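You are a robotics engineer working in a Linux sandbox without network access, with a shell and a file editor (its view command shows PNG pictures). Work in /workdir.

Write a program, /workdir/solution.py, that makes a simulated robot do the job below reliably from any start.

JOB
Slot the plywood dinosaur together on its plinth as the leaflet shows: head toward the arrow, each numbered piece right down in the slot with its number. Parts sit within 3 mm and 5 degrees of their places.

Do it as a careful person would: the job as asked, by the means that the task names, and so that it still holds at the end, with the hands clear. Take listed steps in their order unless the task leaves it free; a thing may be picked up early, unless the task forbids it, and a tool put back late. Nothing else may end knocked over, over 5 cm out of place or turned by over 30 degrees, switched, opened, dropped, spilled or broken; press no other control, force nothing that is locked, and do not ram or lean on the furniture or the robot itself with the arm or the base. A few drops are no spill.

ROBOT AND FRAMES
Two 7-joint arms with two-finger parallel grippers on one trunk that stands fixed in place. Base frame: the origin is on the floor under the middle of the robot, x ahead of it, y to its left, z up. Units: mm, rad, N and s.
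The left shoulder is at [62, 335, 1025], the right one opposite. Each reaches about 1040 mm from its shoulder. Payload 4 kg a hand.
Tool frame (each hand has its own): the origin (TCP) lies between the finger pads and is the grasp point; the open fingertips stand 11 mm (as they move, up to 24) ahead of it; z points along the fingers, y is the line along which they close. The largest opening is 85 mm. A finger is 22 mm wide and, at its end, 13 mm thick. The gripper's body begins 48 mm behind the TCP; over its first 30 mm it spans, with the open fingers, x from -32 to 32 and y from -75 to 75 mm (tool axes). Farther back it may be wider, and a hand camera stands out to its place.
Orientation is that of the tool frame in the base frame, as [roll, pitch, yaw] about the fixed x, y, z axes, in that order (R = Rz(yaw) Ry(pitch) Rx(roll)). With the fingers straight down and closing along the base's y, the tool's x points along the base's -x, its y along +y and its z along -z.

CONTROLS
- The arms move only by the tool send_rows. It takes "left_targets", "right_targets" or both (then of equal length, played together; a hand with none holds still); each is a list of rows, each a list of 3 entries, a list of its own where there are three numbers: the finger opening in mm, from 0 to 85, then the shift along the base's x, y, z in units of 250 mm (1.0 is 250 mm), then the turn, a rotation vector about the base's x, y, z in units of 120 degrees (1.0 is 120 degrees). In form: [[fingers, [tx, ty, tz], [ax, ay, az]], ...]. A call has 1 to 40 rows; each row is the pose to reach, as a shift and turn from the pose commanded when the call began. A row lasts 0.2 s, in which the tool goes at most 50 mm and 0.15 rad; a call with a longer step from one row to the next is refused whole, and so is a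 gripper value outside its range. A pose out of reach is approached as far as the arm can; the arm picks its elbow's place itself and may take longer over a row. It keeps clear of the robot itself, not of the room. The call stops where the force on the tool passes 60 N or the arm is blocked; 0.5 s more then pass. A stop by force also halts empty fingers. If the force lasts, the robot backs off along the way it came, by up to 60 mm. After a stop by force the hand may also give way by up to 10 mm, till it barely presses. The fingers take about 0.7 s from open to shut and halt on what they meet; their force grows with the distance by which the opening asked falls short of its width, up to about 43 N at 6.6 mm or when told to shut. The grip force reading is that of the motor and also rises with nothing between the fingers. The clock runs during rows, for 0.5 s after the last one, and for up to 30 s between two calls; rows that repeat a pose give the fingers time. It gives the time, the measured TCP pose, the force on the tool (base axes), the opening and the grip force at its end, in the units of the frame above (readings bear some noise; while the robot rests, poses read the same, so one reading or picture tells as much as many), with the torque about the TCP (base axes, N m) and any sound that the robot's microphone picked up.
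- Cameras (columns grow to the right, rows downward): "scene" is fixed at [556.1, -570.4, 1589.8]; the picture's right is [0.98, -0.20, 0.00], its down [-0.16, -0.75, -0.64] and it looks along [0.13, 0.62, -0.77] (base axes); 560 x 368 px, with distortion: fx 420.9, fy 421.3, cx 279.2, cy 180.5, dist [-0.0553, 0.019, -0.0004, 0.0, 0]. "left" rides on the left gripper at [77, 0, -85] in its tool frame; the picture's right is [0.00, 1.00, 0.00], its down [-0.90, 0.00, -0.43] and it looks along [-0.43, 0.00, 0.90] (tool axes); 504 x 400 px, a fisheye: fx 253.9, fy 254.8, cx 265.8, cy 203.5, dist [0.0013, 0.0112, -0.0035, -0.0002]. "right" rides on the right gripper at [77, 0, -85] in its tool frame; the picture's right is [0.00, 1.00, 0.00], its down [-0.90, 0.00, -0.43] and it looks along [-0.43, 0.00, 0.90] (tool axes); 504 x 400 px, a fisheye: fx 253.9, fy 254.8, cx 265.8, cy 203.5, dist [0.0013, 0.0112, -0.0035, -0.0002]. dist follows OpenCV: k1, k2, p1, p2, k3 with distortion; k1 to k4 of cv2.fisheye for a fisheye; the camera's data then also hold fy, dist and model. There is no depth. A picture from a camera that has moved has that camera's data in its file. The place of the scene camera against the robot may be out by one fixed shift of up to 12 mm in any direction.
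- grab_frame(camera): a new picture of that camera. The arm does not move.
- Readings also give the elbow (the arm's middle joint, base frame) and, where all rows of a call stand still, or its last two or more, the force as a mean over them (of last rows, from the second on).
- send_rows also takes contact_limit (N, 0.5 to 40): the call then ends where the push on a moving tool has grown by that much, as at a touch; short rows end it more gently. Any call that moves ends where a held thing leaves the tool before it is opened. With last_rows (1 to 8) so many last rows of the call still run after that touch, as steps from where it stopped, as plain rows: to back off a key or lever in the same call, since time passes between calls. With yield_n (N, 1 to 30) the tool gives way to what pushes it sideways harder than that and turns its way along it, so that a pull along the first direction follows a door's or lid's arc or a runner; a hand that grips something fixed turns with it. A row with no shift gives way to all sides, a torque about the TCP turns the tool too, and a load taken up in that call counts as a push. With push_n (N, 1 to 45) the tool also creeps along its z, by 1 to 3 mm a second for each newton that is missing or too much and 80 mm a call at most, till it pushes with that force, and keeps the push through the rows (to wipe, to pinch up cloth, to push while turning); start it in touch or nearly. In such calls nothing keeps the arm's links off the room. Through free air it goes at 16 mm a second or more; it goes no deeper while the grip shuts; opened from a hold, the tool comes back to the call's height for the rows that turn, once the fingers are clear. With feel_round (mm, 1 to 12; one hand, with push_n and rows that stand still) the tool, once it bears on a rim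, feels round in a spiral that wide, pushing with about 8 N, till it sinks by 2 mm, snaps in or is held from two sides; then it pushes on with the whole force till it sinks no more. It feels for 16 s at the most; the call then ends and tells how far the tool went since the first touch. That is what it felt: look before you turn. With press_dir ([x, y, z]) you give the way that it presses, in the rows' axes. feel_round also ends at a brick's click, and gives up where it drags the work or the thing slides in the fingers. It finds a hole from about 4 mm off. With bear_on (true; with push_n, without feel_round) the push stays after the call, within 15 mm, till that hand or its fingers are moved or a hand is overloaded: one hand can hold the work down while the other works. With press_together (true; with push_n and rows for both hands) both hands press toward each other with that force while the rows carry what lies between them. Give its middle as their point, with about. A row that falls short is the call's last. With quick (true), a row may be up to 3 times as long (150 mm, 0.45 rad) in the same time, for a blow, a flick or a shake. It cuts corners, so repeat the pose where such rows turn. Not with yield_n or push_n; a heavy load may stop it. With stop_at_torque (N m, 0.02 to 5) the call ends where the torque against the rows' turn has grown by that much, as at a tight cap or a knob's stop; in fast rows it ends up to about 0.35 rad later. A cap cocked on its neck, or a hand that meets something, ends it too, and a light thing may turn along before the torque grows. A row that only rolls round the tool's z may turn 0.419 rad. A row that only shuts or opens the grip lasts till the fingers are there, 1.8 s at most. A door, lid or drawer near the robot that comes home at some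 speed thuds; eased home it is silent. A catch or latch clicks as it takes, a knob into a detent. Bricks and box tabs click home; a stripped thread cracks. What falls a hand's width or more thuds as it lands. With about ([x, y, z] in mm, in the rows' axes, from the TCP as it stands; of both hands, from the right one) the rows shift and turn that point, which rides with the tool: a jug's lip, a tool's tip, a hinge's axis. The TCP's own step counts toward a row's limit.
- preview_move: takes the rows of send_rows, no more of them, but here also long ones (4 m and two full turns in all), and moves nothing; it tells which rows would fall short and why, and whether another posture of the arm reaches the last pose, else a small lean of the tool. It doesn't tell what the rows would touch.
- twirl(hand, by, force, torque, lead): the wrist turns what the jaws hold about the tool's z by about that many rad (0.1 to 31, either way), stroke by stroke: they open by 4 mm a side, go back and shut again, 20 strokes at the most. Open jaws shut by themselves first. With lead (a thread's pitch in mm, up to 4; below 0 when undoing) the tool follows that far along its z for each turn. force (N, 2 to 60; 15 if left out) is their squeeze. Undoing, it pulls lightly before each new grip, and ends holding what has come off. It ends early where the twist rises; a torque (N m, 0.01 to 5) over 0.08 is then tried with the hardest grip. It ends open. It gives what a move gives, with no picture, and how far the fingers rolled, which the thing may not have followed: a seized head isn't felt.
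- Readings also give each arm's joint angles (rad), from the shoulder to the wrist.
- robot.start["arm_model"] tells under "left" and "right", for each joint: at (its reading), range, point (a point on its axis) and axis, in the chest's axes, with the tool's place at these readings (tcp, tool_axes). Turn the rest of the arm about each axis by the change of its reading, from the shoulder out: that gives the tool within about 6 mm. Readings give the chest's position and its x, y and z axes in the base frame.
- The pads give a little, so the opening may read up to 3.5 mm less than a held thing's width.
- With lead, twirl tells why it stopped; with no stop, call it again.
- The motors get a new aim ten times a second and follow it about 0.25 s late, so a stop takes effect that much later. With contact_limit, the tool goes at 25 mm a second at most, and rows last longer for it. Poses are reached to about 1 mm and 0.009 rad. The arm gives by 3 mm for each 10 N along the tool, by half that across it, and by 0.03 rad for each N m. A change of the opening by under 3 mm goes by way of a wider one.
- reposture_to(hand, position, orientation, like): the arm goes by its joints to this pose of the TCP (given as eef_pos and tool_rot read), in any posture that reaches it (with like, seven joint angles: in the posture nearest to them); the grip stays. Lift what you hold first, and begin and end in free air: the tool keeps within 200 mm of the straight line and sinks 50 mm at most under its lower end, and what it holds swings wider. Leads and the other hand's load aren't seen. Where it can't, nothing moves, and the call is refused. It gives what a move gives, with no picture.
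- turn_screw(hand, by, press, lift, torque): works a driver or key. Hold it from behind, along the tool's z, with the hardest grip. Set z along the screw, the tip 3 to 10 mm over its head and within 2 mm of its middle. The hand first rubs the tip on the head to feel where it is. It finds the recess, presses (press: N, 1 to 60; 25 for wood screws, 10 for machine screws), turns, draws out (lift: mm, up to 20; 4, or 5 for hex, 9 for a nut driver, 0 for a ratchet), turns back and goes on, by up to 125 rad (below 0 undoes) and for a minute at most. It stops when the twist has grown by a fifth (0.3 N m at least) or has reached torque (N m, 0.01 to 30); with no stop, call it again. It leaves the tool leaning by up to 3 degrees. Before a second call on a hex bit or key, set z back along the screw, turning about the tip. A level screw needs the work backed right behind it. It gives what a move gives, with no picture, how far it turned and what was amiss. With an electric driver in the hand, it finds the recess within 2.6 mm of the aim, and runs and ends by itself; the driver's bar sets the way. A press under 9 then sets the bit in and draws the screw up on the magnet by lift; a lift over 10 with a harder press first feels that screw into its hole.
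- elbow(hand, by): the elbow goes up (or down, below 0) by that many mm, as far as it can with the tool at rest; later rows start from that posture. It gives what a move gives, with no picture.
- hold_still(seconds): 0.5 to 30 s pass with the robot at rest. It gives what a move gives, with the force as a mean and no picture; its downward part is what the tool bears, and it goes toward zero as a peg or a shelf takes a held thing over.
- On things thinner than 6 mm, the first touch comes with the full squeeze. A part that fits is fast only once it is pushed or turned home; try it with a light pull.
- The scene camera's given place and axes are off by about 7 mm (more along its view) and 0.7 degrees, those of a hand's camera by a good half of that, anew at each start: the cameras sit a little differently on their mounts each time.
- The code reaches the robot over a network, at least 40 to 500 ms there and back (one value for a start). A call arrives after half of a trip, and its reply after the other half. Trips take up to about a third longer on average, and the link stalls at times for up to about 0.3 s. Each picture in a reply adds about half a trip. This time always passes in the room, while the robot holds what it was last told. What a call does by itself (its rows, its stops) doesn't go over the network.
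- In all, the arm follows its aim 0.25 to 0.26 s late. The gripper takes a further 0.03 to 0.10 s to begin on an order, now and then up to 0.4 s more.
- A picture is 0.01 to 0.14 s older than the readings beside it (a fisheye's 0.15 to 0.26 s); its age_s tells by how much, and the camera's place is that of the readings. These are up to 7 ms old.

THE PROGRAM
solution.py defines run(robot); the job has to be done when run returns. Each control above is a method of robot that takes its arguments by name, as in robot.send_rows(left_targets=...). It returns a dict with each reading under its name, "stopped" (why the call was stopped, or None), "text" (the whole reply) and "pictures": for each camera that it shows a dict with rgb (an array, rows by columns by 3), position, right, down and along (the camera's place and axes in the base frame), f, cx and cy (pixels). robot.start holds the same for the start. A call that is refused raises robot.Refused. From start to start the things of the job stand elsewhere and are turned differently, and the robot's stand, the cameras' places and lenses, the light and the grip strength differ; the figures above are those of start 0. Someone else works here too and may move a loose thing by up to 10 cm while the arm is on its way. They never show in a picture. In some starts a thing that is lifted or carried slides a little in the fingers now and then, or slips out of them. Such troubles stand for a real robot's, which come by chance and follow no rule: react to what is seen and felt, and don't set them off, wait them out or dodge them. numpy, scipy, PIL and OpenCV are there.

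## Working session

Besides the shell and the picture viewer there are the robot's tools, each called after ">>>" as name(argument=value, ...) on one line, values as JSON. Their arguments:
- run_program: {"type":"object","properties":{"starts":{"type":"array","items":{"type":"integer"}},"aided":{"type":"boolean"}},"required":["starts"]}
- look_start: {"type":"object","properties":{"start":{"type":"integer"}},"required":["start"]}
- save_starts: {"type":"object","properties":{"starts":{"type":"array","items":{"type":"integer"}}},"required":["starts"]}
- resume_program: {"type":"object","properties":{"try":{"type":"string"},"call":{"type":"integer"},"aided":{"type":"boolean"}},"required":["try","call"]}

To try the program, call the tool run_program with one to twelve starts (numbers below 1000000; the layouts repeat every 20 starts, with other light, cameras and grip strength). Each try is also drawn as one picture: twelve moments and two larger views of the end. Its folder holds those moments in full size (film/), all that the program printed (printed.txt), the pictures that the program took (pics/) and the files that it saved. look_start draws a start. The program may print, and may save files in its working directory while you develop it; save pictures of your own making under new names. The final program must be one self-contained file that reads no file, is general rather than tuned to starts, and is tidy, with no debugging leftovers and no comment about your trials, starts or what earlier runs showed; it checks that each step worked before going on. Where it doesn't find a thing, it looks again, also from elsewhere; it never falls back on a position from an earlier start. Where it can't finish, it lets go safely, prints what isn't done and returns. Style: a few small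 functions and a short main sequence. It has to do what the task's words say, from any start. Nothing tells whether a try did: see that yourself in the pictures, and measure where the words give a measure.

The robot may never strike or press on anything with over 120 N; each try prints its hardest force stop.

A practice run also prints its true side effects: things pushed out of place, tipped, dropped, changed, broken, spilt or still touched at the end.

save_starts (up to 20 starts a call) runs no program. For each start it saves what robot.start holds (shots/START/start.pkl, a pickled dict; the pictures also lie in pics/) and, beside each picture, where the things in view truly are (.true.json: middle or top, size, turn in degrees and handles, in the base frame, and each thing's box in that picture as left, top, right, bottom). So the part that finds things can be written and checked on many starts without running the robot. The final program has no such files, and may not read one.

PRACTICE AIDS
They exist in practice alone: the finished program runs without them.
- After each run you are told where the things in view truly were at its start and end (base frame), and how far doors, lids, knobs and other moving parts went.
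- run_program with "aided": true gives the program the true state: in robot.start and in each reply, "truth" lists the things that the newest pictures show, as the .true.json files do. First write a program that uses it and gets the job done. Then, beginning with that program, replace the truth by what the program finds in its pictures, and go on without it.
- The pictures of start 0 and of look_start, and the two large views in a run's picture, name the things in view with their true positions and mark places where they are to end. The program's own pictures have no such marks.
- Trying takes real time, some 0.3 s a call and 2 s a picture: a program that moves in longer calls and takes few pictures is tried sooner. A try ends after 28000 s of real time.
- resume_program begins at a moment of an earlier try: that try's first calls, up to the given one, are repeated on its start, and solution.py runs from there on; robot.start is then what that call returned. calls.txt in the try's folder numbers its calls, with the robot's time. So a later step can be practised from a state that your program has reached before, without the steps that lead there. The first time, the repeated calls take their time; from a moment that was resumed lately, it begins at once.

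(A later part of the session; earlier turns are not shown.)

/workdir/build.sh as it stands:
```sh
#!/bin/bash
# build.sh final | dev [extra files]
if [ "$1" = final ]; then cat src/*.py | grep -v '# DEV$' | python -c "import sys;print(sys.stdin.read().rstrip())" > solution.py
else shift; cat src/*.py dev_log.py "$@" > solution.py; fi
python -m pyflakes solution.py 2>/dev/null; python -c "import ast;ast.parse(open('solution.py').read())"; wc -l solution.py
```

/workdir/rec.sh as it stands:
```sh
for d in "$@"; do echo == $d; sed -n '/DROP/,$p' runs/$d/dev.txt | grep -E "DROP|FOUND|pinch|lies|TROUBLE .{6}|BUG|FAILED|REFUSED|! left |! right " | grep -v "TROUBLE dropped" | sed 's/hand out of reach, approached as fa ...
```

```bash
cd /workdir && cat src/a_head.py src/d_hands.py
```

```text
"""Slots the plywood dinosaur together on its plinth.

Lengths are in mm and poses are 4 x 4 matrices. A piece's own frame has its origin in the middle of its
lower edge, x across and y up; the model's lies on the plinth's top, with x toward the tail and z up.
"""
from contextlib import suppress
from functools import reduce
from itertools import product

import cv2
import numpy as np
from numpy import pi, radians
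from numpy.linalg import inv, norm
from scipy.fft import fft2, ifft2, next_fast_len
from scipy.spatial.transform import Rotation


# ---------------------------------------------------------------- poses

def pose(xyz=(0, 0, 0), turn=(0, 0, 0)):
    m = np.eye(4)
    m[:3, :3], m[:3, 3] = cv2.Rodrigues(np.array(turn, float))[0], xyz
    return m


def shift(x=0, y=0, z=0):
    return pose((x, y, z))


def spin(x=0, y=0, z=0):
    return pose(turn=(x, y, z))


def apply(m, points):
    return np.asarray(points) @ m[:3, :3].T + m[:3, 3]


def place_of(m):
    return m[:3, 3]


def turn_of(m):
    return Rotation.from_matrix(m[:3, :3]).as_rotvec()


def heading_of(m):
    return np.arctan2(m[1, 0], m[0, 0])


def distance(a, b):
    return norm(place_of(a) - place_of(b))


def raised(at, height):
    return shift(z=height - place_of(at)[2]) @ at


def turned(at, turn):
    return shift(*place_of(at)) @ spin(*turn) @ shift(*-place_of(at)) @ at


def between(a, b, part):
    return shift(*part * (place_of(b) - place_of(a))) @ turned(a, part * turn_of(b @ inv(a)))


def unit(v):
    return v / (norm(v, axis=-1, keepdims=True) + 1e-9)


class Play:
    """An unknown shift and turn, of about so many mm along and rad about each axis; fit() finds it."""

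    def __init__(self, mm, rad):
        self.spread = np.r_[np.broadcast_to(mm, 3), np.broadcast_to(rad, 3)]
        self.x = np.zeros(6)


def resolve(chain):
    """The pose at the end of a chain of poses and Plays."""
    links = [pose(*np.split(link.x * link.spread, 2)) if isinstance(link, Play) else link for link in chain]
    return reduce(np.matmul, links, np.eye(4))


# ---------------------------------------------------------------- the hands

TABLE = 740
CLEAR = TABLE + 280
UPRIGHT = (0, 0.7, 0, 1.5, 0, 0.9, 0)
SIDELONG = (0, 1, 0.45, 1.4, 1.7, -1.5, 0.7)
ELBOW_OUT = (-1.6, 1.1, -0.6, 1.7, -0.9, 1.3, -2.2)
PALM = Slab([(-75, -48), (-75, -250), (75, -250), (75, -48)], 70)
CAMERA = Slab([(30, -72), (30, -130), (100, -130), (100, -72)], 100)


class Trouble(Exception):
    """A step that didn't work."""


def aim(point, heading, tilt=0.0):
    """The tool at this point, its camera toward the heading and its fingers tilted that way from straight down."""
    return shift(*point) @ spin(z=heading) @ spin(y=-tilt) @ spin(x=pi)


def view(point, away, heading, tilt, roll=0.0):
    """The tool's pose for its camera to see this point, clear of the fingers, along the line that aim() gives."""
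    return aim(point, heading, tilt) @ spin(z=roll) @ shift(z=-away) @ spin(y=radians(10)) @ shift(-77, 0, 85)


def fingertip(width):
    """How far the fingertips stand ahead of the TCP at this opening."""
    return (57 ** 2 - (width / 2 - 6) ** 2) ** 0.5 - 32.7


def gripper(at, width):
    """The gripper as slabs with their poses, a little larger than it is."""
    gap, tip, at = width / 2, fingertip(width), at @ spin(z=pi / 2) @ spin(x=pi / 2)
    finger = Slab([(gap - 1, tip), (gap - 1, -15), (0, -40), (0, -60),
                   (72, -60), (gap + 30, -25), (gap + 15, -8), (gap + 14, tip)], 26)
    return [(finger, at), (finger, at @ spin(y=pi)), (PALM, at)]


class Hand:
    """An arm with its gripper and camera.

    The tool's pose reads as at and was commanded as told; hold is its pose in the frame of the piece that it has taken.
    """

    def __init__(self, robot, name, side):
        self.robot, self.name, self.shoulder = robot, name, np.array([62, 335 * side, 1025])
        self.opening, self.lens, self.hold, self.other = 85.0, Play(4, 0.007), None, None
        self.read(robot.start)

    def read(self, reply):
        turn = Rotation.from_euler("xyz", reply[f"{self.name}_tool_rot"]).as_rotvec()
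        self.at = self.told = pose(reply[f"{self.name}_eef_pos"], turn)
        self.width, self.force = reply[f"{self.name}_grip_width"], reply[f"{self.name}_ft_force"]

    def move(self, *path, step=45, **options):
        """Sends the tool through these poses; tells whether it was stopped on the way."""
        rows = []
        for start, end in zip([self.told, *path], path):
            count = int(max(distance(start, end) / step, norm(turn_of(end @ inv(start))) / 0.14)) + 1
            for part in range(1, count + 1):
                at = between(start, end, part / count)
                rows.append([self.opening, ((place_of(at) - place_of(self.told)) / 250).tolist(),
                             (turn_of(at @ inv(self.told)) / radians(120)).tolist()])
        reply = self.robot.send_rows(**{f"{self.name}_targets": rows + rows[-1:]}, **options)
        self.read(reply)
        if not reply["stopped"] and distance(self.at, path[-1]) < 3:
            self.told = between(path[-1], self.at, 0.5)
        return bool(reply["stopped"])

    def go(self, *path, within=5.0, **options):
        """Like move, through free air: the tool has to arrive, and corrects itself till it is that near."""
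        for _ in range(8):
            if self.move(*path, **options):
                raise Trouble(f"the {self.name} hand was stopped on its way")
            if distance(self.at, path[-1]) < within:
                return
            path = path[-1:]
        if distance(self.at, path[-1]) > 5:
            raise Trouble(f"the {self.name} hand didn't get to its place")

    def strain(self, *poses):
        """By how much the wrist would be too far from the shoulder, or too near it, at the worst of these poses."""
        spans = [norm(apply(at, (0, 0, -310)) - self.shoulder) for at in poses]
        return max(0, max(spans) - 712, 260 - min(spans))

    def leaned(self, at):
        """This pose, with the wrist leaned toward or from the shoulder as far as it takes to reach it."""
        axis = unit(np.cross(self.shoulder - place_of(at), at[:3, 2]))
        leans = sorted(0.02 * np.arange(-39, 40), key=abs)
        return min((turned(at, lean * axis) for lean in leans), key=self.strain)

    def rise(self):
        if place_of(self.at)[2] < CLEAR - 20:
            self.go(self.leaned(raised(self.told, CLEAR)))

    def swing(self, goal, posture):
        """Goes by the joints into the posture most like this one; where no way is found, it starts from nearer."""
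        angles = Rotation.from_matrix(goal[:3, :3]).as_euler("xyz")
        for _ in range(5):
            try:
                self.read(self.robot.reposture_to(hand=self.name, position=place_of(goal).tolist(),
                                                  orientation=angles.tolist(), like=list(posture)))
                break
            except self.robot.Refused:
                self.move(self.leaned(between(self.told, goal, 0.35)))
        else:
            self.go(goal)
        if distance(self.at, goal) > 20:
            raise Trouble(f"the {self.name} hand didn't get across")

    def travel(self, goal, posture=UPRIGHT):
        """Goes up, across, and down to the goal."""
        self.rise()
        self.swing(self.leaned(raised(goal, CLEAR)), posture)
        self.go(goal)

    def park(self):
        home = aim((500, 1.2 * self.shoulder[1], CLEAR), 0)
        if distance(self.at, home) > 5:
            self.travel(home)

    def grip(self, opening):
        """Sets the fingers, with the arm at rest."""
        self.opening = float(opening)
        self.read(self.robot.send_rows(**{f"{self.name}_targets": [[self.opening, [0, 0, 0], [0, 0, 0]]] * 2}))

    def holds(self):
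        """Whether the fingers are shut on a piece's faces."""
        return self.opening == 0 and 4 < self.width < 8

    def look(self):
        data = self.robot.grab_frame(camera=self.name)["pictures"][self.name]
        return Picture(data, self.lens, gripper(self.at, self.width) + gripper(self.other.at, self.other.width))
```

```bash
cd /workdir && sed -i 's/FAILED|REFUSED|/FAILED|/' rec.sh && ./rec.sh 032_start42 | tail -n +26 | head -40;  ./rec.sh 032_start43 032_start44 2>&1 | head -90
```

```text
1043   FOUND? 0.89 [647.89  93.79 759.88] [-0.02  0.    1.  ] ('true', [649.0, 93.0, 758.0], 90)
1047   pinch left 16.1 [-0.08 -0.23 -0.97] [-0.03 -0.25  0.97] [ 0.01 70.83 -0.25] 0
1053   pinched 0.0 [ 0.29 -1.96 -6.56] [-0.9, 0.4, 0.6]
1054 TROUBLE 'the fingers missed the belly rib (5)')
1104   FOUND? 0.87 [676.45 121.53 759.77] [ 0.01 -0.   -1.  ] ('true', [677.0, 121.0, 758.0], 90)
1109   pinch left 11.11 [ 0.11  0.22 -0.97] [-0.    0.25  0.97] [39.17  5.43 -0.29] 0
1115   pinched 11.4 [ 1.61  0.31 -1.31] [0.8, -0.1, 3.3]
1121   in pinch 0.8 [0.47 3.5  0.  ] [-0.   -0.   -7.63]
1129   lies [510.51 180.   743.  ] ('true', [509.0, 180.0, 743.0], 90)
1171 TROUBLE 'the left hand was stopped on its way')
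1424 TROUBLE "the model or the flank rib (6) isn't where it should be")
1665 TROUBLE "the model or the flank rib (6) isn't where it should be")
1913 TROUBLE "the model or the flank rib (6) isn't where it should be")
1914 FAILED flank rib (6) ('true', [603.0, -87.0, 843.0], 8)
1988 DROP large tail bone (8) 2.0 [ 560.3 -119.1  950.4] True
2209 TROUBLE "the model or the large tail bone (8) isn't where it should be")
2421 TROUBLE "the model or the large tail bone (8) isn't where it should be")
2639 TROUBLE "the model or the large tail bone (8) isn't where it should be")
2640 FAILED large tail bone (8) ('true', [558.0, -133.0, 837.0], 17)
2662 DROP small tail bone (9) 0.87 [585.9 193.7 928. ] False
2689 TROUBLE 'the fingers missed the small tail bone (9)')
2736    ! right : row 1 (row 1: joint 4 at its end (1 is at the shoulder); short by 11.0 mm and 0.035 rad)
2743 TROUBLE "the right hand didn't get to its place")
2765 TROUBLE 'the fingers missed the small tail bone (9)')
2766 FAILED small tail bone (9) ('true', [587.0, 184.0, 758.0], 90)
== 032_start43
157 DROP fore legs 1.85 [671.9 -69.6 973.1] True
377 TROUBLE "the model or the fore legs isn't where it should be")
603 TROUBLE "the model or the fore legs isn't where it should be")
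812 TROUBLE "the model or the fore legs isn't where it should be")
813 FAILED fore legs ('true', [531.0, -27.0, 3.0], 90)
== 032_start44
135 DROP fore legs 1.35 [721.3   5.6 973.4] True
275   FOUND? 0.8 [728.02  -8.09 797.75] [-0.  1.  0.] ('true', [727.0, -8.0, 798.0], 0)
275   pinch left 6.0 [ 0.08 -0.28 -0.96] [-0.3  -0.96  0.  ] [-3.48 58.75  0.  ] 0
283   pinched 6.3 [-0.03  0.36 -1.28] [0.1, 0.4, 0.5]
288   pinch tip [742.  82. 755.] [741.4  82.1 835.2] [ 0.   -0.34 -0.94] 6.3
290 TROUBLE 'the fore legs had to be laid flat first')
335   FOUND? 0.67 [770.67 105.38 759.84] [-0.   -0.01  1.  ] ('true', [772.0, 106.0, 758.0], 90)
339   pinch left 62.0 [ 0.04 -0.26 -0.97] [ 0.   -0.25  0.97] [ 0.   50.25  5.3 ] 0
345   pinched 62.1 [-0.29 -0.21 -0.89] [0.6, -0.2, 2.1]
350   in pinch 0.49 [-0.04 -0.28  0.  ] [-0.    0.   -0.23]
358   lies [516.17 180.   743.  ] ('true', [517.0, 180.0, 743.0], 90)
428   FOUND? 0.37 [762.46 -33.44 791.15] [0.   0.98 0.18] ('true', [762.0, -33.0, 789.0], 11)
466   FOUND? 0.47 [763.19 -33.79 788.54] [ 0.    0.98 -0.19] ('true', [762.0, -33.0, 789.0], 11)
484   FOUND? 0.7 [762.99 -33.53 789.86] [-0.    0.98 -0.18] ('true', [762.0, -33.0, 789.0], 11)
488   pinch left 64.0 [ 0.77 -0.   -0.63] [-0.   -0.48  0.88] [-0.   73.64  5.24] 0
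495   pinched 63.9 [ 1.28 -0.35 -1.1 ] [-2.7, 1.4, 2.7]
500   pinch tip [742.  22. 755.] [741.6  20.9 833.5] [ 0.   -0.34 -0.94] 63.9
502 TROUBLE 'the hind legs had to be laid flat first')
604   FOUND? 0.78 [715.51   9.49 788.95] [-0.   -0.68 -0.73] ('true', [716.0, 9.0, 787.0], 134)
608   pinch left 6.0 [ 0.73  0.03 -0.68] [-0.  1.  0.] [29.1  11.78  0.  ] 0
614   pinched 6.0 [-0.25  0.2   0.52] [0.5, -0.5, -0.1]
619   pinch tip [743.  22. 755.] [743.9  21.  846.9] [ 0.   -0.34 -0.94] 6.0
621 TROUBLE 'the hind legs had to be laid flat first')
666   FOUND? 0.47 [777.96  45.08 757.32] [ 0.25 -0.11  0.96] ('true', [779.0, 45.0, 755.0], 96)
722   FOUND? 0.45 [778.28  44.63 756.12] [-0.26 -0.11 -0.96] ('true', [779.0, 45.0, 755.0], 96)
853    ! right : row 5 (row 5: joint 3, 7 at its end (1 is at the shoulder); short by 11.0 mm and 0.0 rad)
862   pinch left 12.13 [-0.   -0.48 -0.88] [-0.07  0.47  0.88] [-30.99  10.93  -4.1 ] 0
868   pinched 11.7 [-0.19  0.3  -0.73] [0.1, -0.1, 0.5]
881    ! left : row 1 (row 1: joint 6 at its end (1 is at the shoulder); short by 9.0 mm and 0.122 rad)
888 TROUBLE "the left hand didn't get to its place")
936   FOUND? 0.64 [637.94 -40.87 776.45] [ 0.    0.36 -0.93] ('true', [638.0, -41.0, 775.0], 68)
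940   pinch right 21.05 [ 0.06  0.1  -0.99] [-0.02 -0.25  0.97] [-30.5   13.95  -0.12] 0
948   pinched 21.1 [-0.42  0.33 -0.08] [0.4, -0.2, -0.1]
953   in pinch 0.55 [-0.41 -2.89 -0.  ] [0.   0.   0.67]
961   lies [519.21 180.   743.  ] ('true', [517.0, 179.0, 743.0], 90)
968 DROP hind legs 0.4 [ 499.2  399.7 1000.2] False
971 FAILED hind legs ('true', [504.0, 474.0, 40.0], 91)
```

```bash
cd /workdir && cat src/g_fallen.py src/h_job.py
```

```text
# ---------------------------------------------------------------- a fallen piece

def resting(slab, turn):
    """The slab turned this way, with its middle over the origin and its lowest corner just above it."""
    at = turn @ shift(*-slab.middle)
    return shift(z=3 - apply(at, slab.outline @ np.eye(2, 3))[:, 2].min()) @ at


def settle(pictures, slab, at, others):
    """Fits the slab from this pose, free to move every way; gives the share (none if seen edge-on) and its pose."""
    chain = [at @ shift(*slab.middle), Play(5, 0.1), shift(*-slab.middle)]
    share, at = fit(pictures, [(slab, chain)], (6, 4, 4, 3, 2, 1.5), others)[0], resolve(chain)
    return share * (np.mean([abs(slab.facing(at, picture.place())) for picture in pictures]) > 0.3), at


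def tumble(picture, slab, point, others):
    """Searches round this point for the slab, however it may rest there; gives the best share and its pose."""
    guesses, size = [shift(*point) @ shift(*-slab.middle)], norm(slab.high - slab.middle) ** 0.5
    for count, spread, span, cell, keep in [(6000, 1, 65, 0.5, 8), (200, 0.1, 12, 0.25, 1)]:
        changes, found = spread * Rotation.random(count, 0).as_rotvec(), []
        for at in guesses:
            plane, turn = shift(*apply(at, slab.middle)[:2], TABLE + 8), spin(*turn_of(at))
            poses = [resting(slab, spin(*change) @ turn) for change in changes]
            found += best(search(picture, slab, plane, (span, span), poses, cell * size, others), keep)
        guesses = [at for _, at in found]
    return best([settle([picture], slab, at, others) for at in guesses], 1)[0]


def look_down(hand, point, inward, tilt, away):
    """A picture of this point of the table, the line of sight turned inward and tilted by so many degrees."""
    hand.other.park()
    hand.opening, heading = 85.0, -np.sign(hand.shoulder[1]) * radians(inward)
    hand.travel(hand.leaned(view((*point, TABLE), away, heading, radians(tilt))))
    return hand.look()


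def find_fallen(bench, slab, others):
    """Searches the table strip by strip, from several sides; a find has to hold in two more pictures."""
    strips = [(bench.left, y) for y in (0, -120, 120, 240, -240)] + [(bench.right, y) for y in (-240, -360, -480, -120)]
    finds = [(0.35, None)]
    for (inward, *slant), (hand, y) in product([(25, 25, 310), (85, 35, 340), (0, 45, 280)], strips):
        y += place_of(bench.rack.at)[1]
        picture = look_down(hand, (640, y), inward, *slant)
        share, at = best([tumble(picture, slab, (x, y, TABLE), others) for x in (560, 670, 780)], 1)[0]
        LOG("  tumble", hand.name, y, inward, share, apply(at, slab.middle), at[2, :3])  # DEV
        if share > 0.3:
            pictures = [look_down(hand, (640, y), inward + turn, *slant) for turn in (-25, 30)]
            finds.append(settle([picture, *pictures], slab, at, others))
            share, at = finds[-1]  # DEV
            DEV([picture, *pictures], [(slab, [at])])  # DEV
            if share > 0.3: LOG("  FOUND?", share, apply(at, slab.middle), at[2, :3], TRUE(slab))  # DEV
            if finds[-1][0] > 0.55:
                break
    return best(finds, 1)[0][1]


def table_edge(hand, y):
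    """The x at which the table's wood begins."""
    picture, points = look_down(hand, (520, y), 0, 0, 280), grid(shift(490, y, TABLE), (60, 40), 0.5)
    return points[0, np.argmax(np.gradient(picture.read(picture.channels[..., 1], points).mean(0))), 0]


def obstacles(bench, slabs):
    """Points on the edges of these slabs, and just under the tops of the table, the rack and the plinth."""
    table = shift(*place_of(slabs[-1][1])[:2], TABLE)
    tops = [grid(table, (130, 130), 5), grid(bench.rack.at, RACK.high[:2], 5), grid(bench.model.at, (90, 50), 5)]
    return np.vstack([apply(at, slab.rim[0]) for slab, at in slabs] + [top.reshape(-1, 3) - (0, 0, 3) for top in tops])


def has_room(at, opening, points):
    """Whether the gripper and its camera pass all these points on their way in to this pose."""
    parts, ahead = [*gripper(at, opening), (CAMERA, at @ spin(x=pi / 2))], apply(at, (0, 0, 3000))
    return not any(part.hides(apply(inv(place), ahead), apply(inv(place), points)).any() for part, place in parts)


def handy(hand, *poses):
    """Whether the hand reaches these poses from above, without turning its camera back toward the robot."""
    return all(at[2, 2] < -0.6 < at[0, 0] for at in poses) and hand.strain(*poses) < 15


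def pinches(slab):
    """Ways to take the slab between two opposite edges, from over its back: (flaw, width, the tool's pose on it)."""
    for (a, out_a), (b, out_b) in product(list(zip(*slab.rim))[::2], repeat=2):
        width, way, middle = norm(b - a), unit(b - a), (a + b) / 2
        skew = 1 - min(-way @ out_a, way @ out_b)
        if 8 < width < 72 and skew < 0.03:
            jaws = pose(middle, (0, 0, np.arctan2(-way[0], way[1])))
            for offset, lean in product((-8, 0, 8), (-0.5, -0.25, 0, 0.25, 0.5)):
                flaw = 600 * skew + abs(offset) + 0.2 * width + 0.3 * norm(middle - slab.middle)
                yield flaw, width, jaws @ spin(y=lean) @ shift(offset, 0, 3 - fingertip(width))


def clasps(slab):
    """Ways to take the slab by its faces, anywhere round its edge: (flaw, width, the tool's pose on it)."""
    for (point, out), turn, side in product(list(zip(*slab.rim))[::2], (-0.6, -0.3, 0, 0.3, 0.6), (0, pi)):
        jaws = pose(point, (0, 0, np.arctan2(-out[0], out[1]) + turn)) @ spin(y=side) @ spin(x=pi / 2)
        yield 0.5 * norm(apply(jaws, (0, 0, 30)) - slab.middle), slab.thick, jaws @ shift(z=15 - fingertip(slab.thick))


def choose_pinch(bench, slab, ways, places, points):
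    """The hand, width and pinch that take the slab most easily from the first of these places to the last, or None."""
    def effort(option):
        hand, (flaw, _, pinch) = option
        poses, in_sight = [at @ pinch for at in places], apply(inv(pinch), slab.middle)[0]
        repeats = sum(distance(pinch, earlier) < 15 for earlier in bench.pinches)
        return flaw + 30 * repeats + 3 * hand.strain(*poses) + 200 * poses[0][2, 2] - 0.1 * in_sight

    for hand, (_, width, pinch) in sorted(product((bench.left, bench.right), ways), key=effort):
        poses = [at @ pinch for at in places]
        if handy(hand, *poses) and all(has_room(poses[0], width + gap, points) for gap in (14, 4)):
            bench.pinches.append(pinch)
            LOG("  pinch", hand.name, width, poses[0][:3, 2], pinch[:3, 2], apply(pinch, (0, 0, 21)), hand.strain(*poses))  # DEV
            return hand, width, pinch


def pinch_up(piece, at, hand, width, pinch):
    """Comes down on the piece, shuts the fingers on it and lifts it."""
    hand.other.park()
    hand.opening = width + 14
    hand.travel(at @ pinch @ shift(z=-80))
    hand.go(at @ pinch @ shift(z=-10), step=8, contact_limit=6, within=1.5)
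    hand.move(at @ pinch, step=4, contact_limit=6)
    hand.grip(0)
    LOG("  pinched", hand.width, place_of(inv(at @ pinch) @ hand.at), hand.force)  # DEV
    if abs(hand.width - width) > 5:
        hand.grip(width + 14)
        raise Trouble(f"the fingers missed the {piece.name}")
    hand.hold = inv(at) @ hand.at
    hand.go(hand.told @ shift(z=-40), step=10)


def lay_down(hand, piece, goal):
    """Looks how the piece sits in the pinch, and lays it flat at the goal."""
    hand.travel(shift(z=30) @ goal @ hand.hold)
    share, held = follow(hand.look(), piece.slab, hand.at @ inv(hand.hold))
    LOG("  in pinch", share, place_of(hand.hold @ inv(hand.at) @ held), np.degrees(turn_of(hand.hold @ inv(hand.at) @ held)))  # DEV
    if share > 0.3:
        hand.hold = inv(held) @ hand.at
    hand.go(shift(z=6) @ goal @ hand.hold, within=1.5)
    hand.move(goal @ hand.hold, step=3, contact_limit=4)
    LOG("  laid", hand.width, place_of(inv(goal @ hand.hold) @ hand.at), hand.force)  # DEV
    hand.grip(hand.width + 10)
    hand.park()
    SNAP(hand)  # DEV
    LOG("  lies", apply(goal, piece.slab.middle), TRUE(piece.slab))  # DEV


def take_level(hand, piece, at):
    """Takes the piece at the table's edge by its faces, with the tool level and the fingers clear of the table."""
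    grip = shift(y=max(0, piece.slab.balance + 15 - piece.tips[1])) @ grip_on(piece, radians(42))
    away, hand.opening = shift(-20, 380, 250) @ at @ grip, 26.0
    hand.swing(away, ELBOW_OUT)
    try:
        hand.go(at @ grip @ shift(z=-35))
        take(hand, piece, at, grip)
    finally:
        hand.move(hand.told @ shift(z=-35), away, aim((500, 400, CLEAR), pi / 2))


def take_standing(bench, piece, found, points):
    """Takes the piece as it would from its groove, if it stands so that this can be done; tells whether it did."""
    hand = bench.left
    for at in (found, found @ spin(y=pi)):
        grip, hand.opening = choose_grip(hand, bench.model, piece, at), 26.0
        if handy(hand, at @ grip) and has_room(at @ grip, hand.opening, points):
            hand.other.park()
            hand.travel(at @ over_top(piece) @ grip)
            take(hand, piece, at, grip)
            return True
    return False


def take_lying(bench, piece, at, points):
    """Lays the piece with its top out over the table's edge, and takes it from there; tells whether it could."""
    goal = aim((table_edge(bench.left, 180) + 5 + piece.slab.balance, 180, TABLE + 3), -pi / 2)
    choice = choose_pinch(bench, piece.slab, pinches(piece.slab), [at, goal], points)
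    if choice:
        pinch_up(piece, at, *choice)
        lay_down(choice[0], piece, goal)
        take_level(bench.left, piece, goal)
    return bool(choice)


def tip_over(bench, piece, at, points, others):
    """Takes the piece anyhow, sets it down aslant where there is most room, and lets it sink onto its face."""
    choice = choose_pinch(bench, piece.slab, [*pinches(piece.slab), *clasps(piece.slab)], [at], points)
    if not choice:
        raise Trouble(f"the fingers can't get hold of the fallen {piece.name}")
    pinch_up(piece, at, *choice)
    hand, edges = choice[0], np.vstack([apply(place, slab.rim[0]) for slab, place in others])
    spots = grid(bench.rack.at @ shift(10, -150), (60, 260), 20).reshape(-1, 3)
    goals = [aim(spot, 0) @ spin(x=-0.35 * np.sign(hand.shoulder[1])) for spot in spots]
    goal = max(goals, key=lambda goal: norm((edges - place_of(goal))[:, :2], axis=1).min() - 5 * hand.strain(goal))
    hand.travel(shift(z=140) @ goal)
    hand.move(goal, step=10, contact_limit=3)
    LOG("  pinch tip", place_of(goal), place_of(hand.at), goal[:3, 2], hand.width)  # DEV
    hand.grip(hand.width + 18)
    hand.go(hand.told @ shift(z=-80), step=15)


def recover(bench, piece):
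    """Takes up a piece that is in no groove, however it stands or lies; tells whether it was found."""
    racked = [other for other in bench.missing() if other is not piece and other in bench.rack.spots]
    others = bench.model.slabs() + [(other.slab, bench.rack.spots[other]) for other in racked]
    found = find_fallen(bench, piece.slab, others[1:])
    if found is None:
        return False
    at = found if found[2, 2] < 0 else found @ spin(y=pi)
    points = obstacles(bench, [*others[1:], (piece.slab, at)])
    if not take_standing(bench, piece, at, points) and not take_lying(bench, piece, at, points):
        tip_over(bench, piece, at, points, others)
        raise Trouble(f"the {piece.name} had to be laid flat first")
    bench.left.park()
    return True


# ---------------------------------------------------------------- the job

class Bench:
    """The two hands, the rack, the model, and the pinches that have been tried on fallen pieces."""

    def __init__(self, robot):
        self.left, self.right = Hand(robot, "left", 1), Hand(robot, "right", -1)
        self.left.other, self.right.other = self.right, self.left
        self.rack, self.model, self.pinches = Rack(), Model(), []

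    def missing(self):
        return [piece for piece in KIT if piece not in self.model.built]

    def clear(self):
        for step in (self.left.rise, self.right.rise, self.right.park, self.left.park):
            step()


def set_up(bench):
    """Gets to know the cameras, puts the plinth in its working place and finds the pieces in the rack."""
    left, right, rack, model = bench.left, bench.right, bench.rack, bench.model
    right.park()
    rack.find(left)
    left.park()
    model.find(right, place_of(rack.at)[1] - 320)
    calibrate(right, model, radians(30))
    bring_plinth(right, model, rack)
    right.park()
    calibrate(left, model, radians(-42))
    rack.survey(left, KIT)


def fetch(bench, hand, piece):
    """Takes the piece from its groove, or from wherever else it has got to; tells whether it was found."""
    left, rack, model = bench.left, bench.rack, bench.model
    at = rack.locate(left, piece)
    if at is None:
        rack.survey(left, bench.missing())
        at = rack.locate(left, piece)
    if at is None:
        return piece is not SPINE and recover(bench, piece)
    if hand is left:
        watch(bench.right, model, piece)
    else:
        left.park()
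    grip, hand.opening = choose_grip(hand, model, piece, at), 26.0
    hand.travel(at @ over_top(piece) @ grip)
    take(hand, piece, at, grip)
    return True


def build_in(bench, piece):
    """Fetches the piece, slots it in and checks its seat; one that is nowhere else may have dropped into its slot."""
    LOG(piece.name)  # DEV
    hand, model = bench.right if piece is SPINE else bench.left, bench.model
    seat = model.at @ piece.seat
    if hand.holds() or fetch(bench, hand, piece):
        carry(hand, seat)
        watch(hand.other, model, piece)
        seat = insert(hand, model, piece)
    else:
        bench.clear()
        hand.opening = 9.5
        hand.travel(seat @ shift(y=15) @ over_top(piece) @ choose_grip(hand, model, piece, seat))
        watch(hand.other, model, piece)
    at, seat = sight(hand, model, piece, seat, 0.02)
    LOG("  check", place_of(inv(seat) @ at), np.degrees(turn_of(inv(seat) @ at)))  # DEV
    if not seated(at, seat):
        take(hand, piece, at, choose_grip(hand, model, piece, at))
        raise Trouble(f"the {piece.name} didn't go right down")
    model.built.append(piece)


def inspect(bench):
    """Looks at the finished model from three sides; a piece that isn't seen in its place counts as not done."""
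    model, pictures = bench.model, []
    bench.clear()
    for hand, heading in [(bench.right, 100), (bench.right, 30), (bench.left, -42)]:
        hand.travel(view(apply(model.at, (0, 0, 60)), 240, radians(heading), radians(35)))
        pictures.append(hand.look())
        hand.park()
    things = model.things([model.at, Play((4, 4, 0.5), (0.001, 0.001, 0.02))])
    shares = fit(pictures, things)[1:]
    DEV(pictures, things)  # DEV
    LOG("inspect", shares)  # DEV
    model.built = [piece for piece, share in zip(model.built, shares) if share > 0.2]


def regain(bench):
    """Takes the hands clear and finds the model anew; a plinth that is still bare is brought back to its place."""
    bench.clear()
    hand, model = bench.left if bench.right.holds() else bench.right, bench.model
    if model.built:
        model.find(hand, place_of(model.at)[1])
    elif bench.rack.spots:
        bring_plinth(hand, model, bench.rack)
    hand.park()


def insist(bench, step, *arguments):
    """Runs a step, and after any trouble starts it again."""
    for attempt in range(6):
        try:
            if attempt:
                regain(bench)
            return step(bench, *arguments)
        except Exception as trouble:
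            LOG("TROUBLE", repr(trouble)[8:])  # DEV
            if not isinstance(trouble, Trouble): LOG("BUG", __import__("traceback").format_exc())  # DEV
            print(f"Trouble: {trouble}.")
    raise Trouble("the same step went wrong six times")


def put_back(bench):
    """Parks the hands, and sets a piece that is still in one of them back into its groove."""
    bench.clear()
    for hand in (bench.left, bench.right):
        if hand.holds():
            spot = bench.rack.spots[bench.missing()[0]] @ hand.hold
            hand.travel(shift(z=40) @ spot)
            hand.move(spot, step=5, contact_limit=4)
            hand.grip(12)
            hand.park()


def run(robot):
    bench = Bench(robot)
    try:
        insist(bench, set_up)
        for piece in KIT:
            insist(bench, build_in, piece)
        insist(bench, inspect)
    except Trouble as trouble:
        print(f"Giving up: {trouble}.")
        with suppress(Trouble):
            insist(bench, put_back)
    missing = ", ".join(piece.name for piece in bench.missing())
    print(f"Not in place: {missing}." if missing else "The dinosaur is complete.")
```

```bash
cd /workdir && cat src/f_piece.py
```

```text
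# ---------------------------------------------------------------- one piece

CARRY = TABLE + 155
HOVER = 35


def grip_on(piece, tilt):
    """The tool's pose in the piece's frame; the spine is held from its tail's side."""
    side = spin(y=pi) if piece is SPINE else np.eye(4)
    return shift(*piece.tips) @ side @ spin(z=tilt) @ spin(x=pi / 2) @ shift(z=-24)


def over_top(piece):
    """The shift, in the piece's frame, that takes the fingertips from their place on it to well over its top."""
    return shift(y=piece.slab.high[1] - piece.tips[1] + 20)


def choose_grip(hand, model, piece, at):
    """The grip with the least tilt that keeps the piece in reach, both where it is and over its seat."""
    places = [at @ over_top(piece), model.at @ piece.seat @ shift(y=piece.meets + HOVER)]
    grips = [grip_on(piece, tilt) for tilt in radians(np.arange(20, 46, 5))]
    return min(grips, key=lambda grip: hand.strain(*(place @ grip for place in places)))


def take(hand, piece, at, grip):
    """Comes in over the piece's top, shuts the fingers on its faces and lifts it a little."""
    opening = hand.opening
    hand.go(at @ grip, step=8, contact_limit=8, within=2)
    hand.grip(0)
    LOG("  picked", piece.name, hand.width, place_of(hand.at) - place_of(at @ grip), np.degrees(turn_of(inv(grip_on(piece, 0)) @ grip)))  # DEV
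    if not hand.holds():
        hand.grip(opening)
        raise Trouble(f"the fingers missed the {piece.name}")
    hand.hold = inv(at) @ hand.at
    hand.go(shift(z=15) @ hand.told, step=8)


def watch(hand, model, piece):
    """Sets the idle hand so that its camera sees the piece's face as it goes in."""
    point, heading = apply(model.at @ piece.seat, (0, piece.meets + 28, 0)), heading_of(model.at)
    if piece is SPINE:
        goal, posture = view(point, 230, heading + pi / 2, radians(55), pi / 2), UPRIGHT
    else:
        goal, posture = view(point, 180, heading - radians(160), radians(60), -pi / 2), SIDELONG
    hand.opening = 26.0
    if norm(turn_of(goal @ inv(hand.at))) > 0.2:
        hand.travel(goal @ shift(z=-80), posture)
    if distance(hand.at, goal) > 8:
        hand.go(goal)


def sight(hand, model, piece, expected, out_of_plane):
    """Fits the model, and a piece that may have slid in its own plane, to both hands' pictures.

    Gives the piece's pose, and its seat as its supports really stand.
    """
    own, side = hand.look(), hand.other.look()
    _, near = follow(side, piece.slab, expected, model.slabs())
    loose = [near @ shift(*piece.tips), Play((2, 3, 0.25), (out_of_plane, 0.004, 0.03)), inv(shift(*piece.tips))]
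    own.eye.append(Play(0.6, 0.001))
    side.eye.append(Play(1.5, 0.003))
    base = [model.at, Play((4, 4, 0.5), (0.001, 0.001, 0.02))]
    things = model.things(base)
    *shares, share = fit([own, side], [*things, (piece.slab, loose)], (8, 5, 3, 2, 1.5))
    DEV([own, side], [*things, (piece.slab, loose)])  # DEV
    LOG("  sight", np.array(shares), round(share, 2), "off", place_of(inv(expected) @ resolve(loose)), np.degrees(turn_of(inv(expected) @ resolve(loose))), "model", place_of(inv(model.at) @ resolve(base)))  # DEV
    if np.mean(shares) < 0.25 or share < 0.3:
        raise Trouble(f"the model or the {piece.name} isn't where it should be")
    model.at = resolve(base)
    supports = [] if piece in LEGS else LEGS if piece is SPINE else [SPINE]
    seats = [resolve(chain) @ inv(part.seat) @ piece.seat
             for part, (_, chain) in zip(model.built, things[1:]) if part in supports]
    return resolve(loose), between(seats[0], seats[-1], 0.5) if seats else model.at @ piece.seat


def carry(hand, seat):
    hand.go(hand.leaned(raised(hand.told @ inv(hand.hold), CARRY) @ hand.hold))
    hand.go(hand.leaned(raised(seat, CARRY) @ hand.hold))


def lower(hand, piece, seat):
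    """Lowers the piece in short steps, keeping it in line, till the slots guide it; tells whether it went in."""
    for height in np.linspace(piece.meets + 3, piece.enters - 6, 3 if piece in LEGS else 6):
        for _ in range(6):
            if hand.move(seat @ shift(y=height) @ hand.hold) or hand.force[2] > 4:
                LOG("   blocked", height, place_of(inv(seat) @ hand.at @ inv(hand.hold)), hand.force)  # DEV
                return False
            across, _, along = place_of(inv(seat) @ hand.at @ inv(hand.hold))
            LOG("   step", round(height, 1), place_of(inv(seat) @ hand.at @ inv(hand.hold)), hand.force)  # DEV
            if max(abs(across), abs(along)) < 0.8 or height < piece.enters - 5.5:
                break
    return True


def insert(hand, model, piece):
    """Lines the held piece up by sight, lowers it into its slot, lets it slide home and draws back; gives its seat.

    It is never pressed down: a push on the head or the tail would lever the spine out of the legs.
    """
    seat = model.at @ piece.seat
    for _ in range(8):
        for height in (HOVER, 4):
            hand.go(seat @ shift(y=piece.meets + height) @ hand.hold, step=15)
            if not hand.holds():
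                raise Trouble(f"the {piece.name} slipped out of the fingers")
            held, seat = sight(hand, model, piece, hand.at @ inv(hand.hold), 0.004)
            hand.hold = inv(held) @ hand.at
        if lower(hand, piece, seat):
            hand.grip(9.5)
            hand.go(shift(z=8) @ hand.told @ inv(hand.hold) @ over_top(piece) @ hand.hold, step=12)
            return seat
    raise Trouble(f"the {piece.name} didn't enter its slot")


def seated(at, seat):
    off = inv(seat) @ at
    return place_of(off)[1] < 2 and norm(place_of(off)) < 3 and norm(turn_of(off)) < radians(4)
```

```bash
cd /workdir && sed -n '/^1129/,/^1200/p' runs/032_start42/dev.txt | cut -c1-220 | head -70; cat dev_slip.py; cat mkdrop.sh
```

```text
1129   lies [510.51 180.   743.  ] ('true', [509.0, 180.0, 743.0], 90)
1133   picked belly rib (5) 5.7 [-0.48 -1.56  0.3 ] [ 0. 42.  0.]
1143    guess 0.73 0.74 [ 3.49 -6.89  0.  ]
1143   sight [0.55 0.31 0.48 0.66 0.16 0.51] 0.78 off [ 3.99 -7.22 -0.04] [-0.08  0.06  1.49] model [ 1.51  1.09 -0.06]
1146    guess 0.73 0.74 [-0.81  0.28 -0.  ]
1146   sight [0.54 0.32 0.47 0.66 0.11 0.47] 0.78 off [-0.1   0.13 -0.06] [-0.04  0.02 -0.03] model [-0.17  0.09  0.08]
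1147    step 31.3 [ 0.57 31.11 -0.52] [0.5, 0.6, -0.7]
1148    step 26.9 [ 0.41 27.2  -0.08] [-0.6, 0.4, -0.6]
1149    step 22.6 [ 0.  22.4  0.2] [-0.2, 0.3, -0.4]
1150    step 18.2 [-1.04 18.5  -0.73] [0.1, -0.3, -0.3]
1151    step 18.2 [-0.98 18.6   0.34] [0.1, 0.5, 0.0]
1152    step 18.2 [ 0.76 17.83 -0.58] [0.0, -0.1, -0.4]
1153    step 13.9 [-0.72 13.83  0.2 ] [-0.1, -0.8, 0.3]
1154    step 9.5 [-0.81  8.9   0.17] [-1.0, -0.4, 0.0]
1158    guess 0.56 0.56 [-1.51  0.52 -0.  ]
1158   sight [0.45 0.37 0.48 0.64 0.27 0.35] 0.63 off [-0.7   0.54 -0.07] [-0.02 -0.06 -0.23] model [-0.37 -0.21  0.14]
1158   check [-0.57  0.39  0.21] [-0.06  0.07 -0.55]
1158 flank rib (6)
1162   stands 0.93 [586.75 347.06 746.16]
1168   picked flank rib (6) 5.9 [-0.57 -0.12 -0.42] [ 0. 20.  0.]
1171    STOP stopped in row 11 (left hand): the held thing left the tool; the commanded pose is now the measured one
1171 TROUBLE 'the left hand was stopped on its way')
1181 plinth 0.44 [624.04 -64.79 758.  ] -134.92
1183 flank rib (6)
1186   stands 0.09 [586.79 347.06 745.91]
1191 rack [671. 225. 755.] 0.0
1205   survey horns (1) 0.92 [699.46 195.75 746.44]
1205   survey loin rib (7) 0.86 [587.35 255.1  746.25]
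1205   survey small tail bone (9) 0.82 [588.04 183.83 746.21]
1205   survey large tail bone (8) 0.8 [699.39 250.23 746.14]
1205   survey frill (2) 0.76 [756.19 342.26 746.44]
1209   stands 0.1 [586.89 347.71 745.94]
1213   tumble left 225.0 25 0 [560.  257.6 740. ] [0. 0. 1.]
1217   tumble left 105.0 25 0 [560.  137.6 740. ] [0. 0. 1.]
1221   tumble left 345.0 25 0 [560.  377.6 740. ] [0. 0. 1.]
1225   tumble left 465.0 25 0 [560.  497.6 740. ] [0. 0. 1.]
1230   tumble left -15.0 25 0.26 [574.44 -45.31 778.51] [-0.74 -0.67  0.  ]
1236   tumble right -15.0 25 0.2 [636.41   8.9  802.45] [-0.68  0.66 -0.33]
1240   tumble right -135.0 25 0.18 [728.22 -79.22 790.19] [ 0.35  0.82 -0.46]
1244   tumble right -255.0 25 0 [ 560.  -222.4  740. ] [0. 0. 1.]
1248   tumble right 105.0 25 0 [560.  137.6 740. ] [0. 0. 1.]
1254   tumble left 225.0 85 0 [560.  257.6 740. ] [0. 0. 1.]
1258   tumble left 105.0 85 0 [560.  137.6 740. ] [0. 0. 1.]
1262   tumble left 345.0 85 0 [560.  377.6 740. ] [0. 0. 1.]
1266   tumble left 465.0 85 0 [560.  497.6 740. ] [0. 0. 1.]
1270   tumble left -15.0 85 0.32 [640.72  27.94 786.85] [ 0.06 -0.97 -0.22]
1284   tumble right -15.0 85 0.19 [531.8    5.94 760.32] [ 0.46 -0.13  0.88]
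1289   tumble right -135.0 85 0.25 [ 606.99 -158.77  783.65] [-0.1  -0.96  0.28]
1293   tumble right -255.0 85 0 [ 560.  -222.4  740. ] [0. 0. 1.]
1297   tumble right 105.0 85 0 [560.  137.6 740. ] [0. 0. 1.]
1301    REFUSED reposture_to it found no way there; nothing moved
1303    REFUSED reposture_to it found no way there; nothing moved
1305    REFUSED reposture_to it found no way there; nothing moved
1307    REFUSED reposture_to it found no way there; nothing moved
1309    REFUSED reposture_to it found no way there; nothing moved
1313   tumble left 225.0 0 0 [560.  257.6 740. ] [0. 0. 1.]
1317   tumble left 105.0 0 0 [560.  137.6 740. ] [0. 0. 1.]
1321   tumble left 345.0 0 0 [560.  377.6 740. ] [0. 0. 1.]
1325   tumble left 465.0 0 0 [560.  497.6 740. ] [0. 0. 1.]
1327    REFUSED reposture_to it found no way there; nothing moved
1329    REFUSED reposture_to it found no way there; nothing moved
1331    REFUSED reposture_to it found no way there; nothing moved
1333    REFUSED reposture_to it found no way there; nothing moved
1335    REFUSED reposture_to it found no way there; nothing moved
1339   tumble left -15.0 0 0.32 [616.94   0.03 774.36] [-0.84 -0.48  0.24]
1341    REFUSED reposture_to it found no way there; nothing moved
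1343    REFUSED reposture_to it found no way there; nothing moved
1345    REFUSED reposture_to it found no way there; nothing moved
1347    REFUSED reposture_to it found no way there; nothing moved
1349    REFUSED reposture_to it found no way there; nothing moved
_carry = carry
RNG = [None]; DONE = set(); FORCE = [False]
def carry(hand, seat):
    k = len(BENCH[0].model.built) + len(SKIPPED)
    rng = RNG[0]; skip = k in DONE or rng.random() > (0.6 if k != 2 else 0)
    DONE.add(k)
    if skip: return _carry(hand, seat)
    up = hand.leaned(raised(hand.told @ inv(hand.hold), CARRY) @ hand.hold); over = hand.leaned(raised(seat, CARRY) @ hand.hold)
    u = rng.uniform(0.1, 2)
    if u < 1: hand.go(between(hand.told, up, u))
    else: hand.go(up); hand.go(between(up, over, u - 1))
    FORCE[0] = rng.random() < PFORCE
    LOG('DROP', KIT[k].name, u, place_of(hand.at), FORCE[0])
    hand.grip(12); hand.grip(0)
    raise Trouble('')
PFORCE = 0.5
_standing, _lying, _tip, _tumble = take_standing, take_lying, tip_over, tumble
def take_standing(*a): return not FORCE[0] and _standing(*a)
def take_lying(*a): return not FORCE[0] and _lying(*a)
def tip_over(*a):
    FORCE[0] = False
    return _tip(*a)
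def tumble(picture, slab, point, others):
    t = TRUE(slab)
    if t is None or max(abs(np.subtract(t[1], point)[:2])) > 100: return 0, shift(*point)
    return _tumble(picture, slab, point, others)
BENCH = [None]; SKIPPED = []
def _run(robot):
    RNG[0] = np.random.default_rng(int(robot.start['pictures']['scene']['rgb'].sum()))
    BENCH[0] = bench = Bench(robot)
    bench.missing = lambda: [p for p in KIT if p not in bench.model.built and p not in SKIPPED]
    insist(bench, set_up)
    LOG('LENS', bench.left.lens.tolist(), bench.right.lens.tolist())
    for piece in KIT:
        bench.pinches = []
        try: insist(bench, build_in, piece)
        except Trouble:
            robot.grab_frame(camera='scene'); LOG('FAILED', piece.name, TRUE(piece.slab)); SKIPPED.append(piece); bench.clear()
            if len(SKIPPED) > 2 or bench.left.holds() or KIT.index(piece) < 3: return
    print([p.name for p in SKIPPED])
./build.sh dev dev_slip.py
sed -i 's/for attempt in range(6):/for attempt in range(4):/; s/^            print(f"Trouble: {trouble}.")$//' solution.py
```

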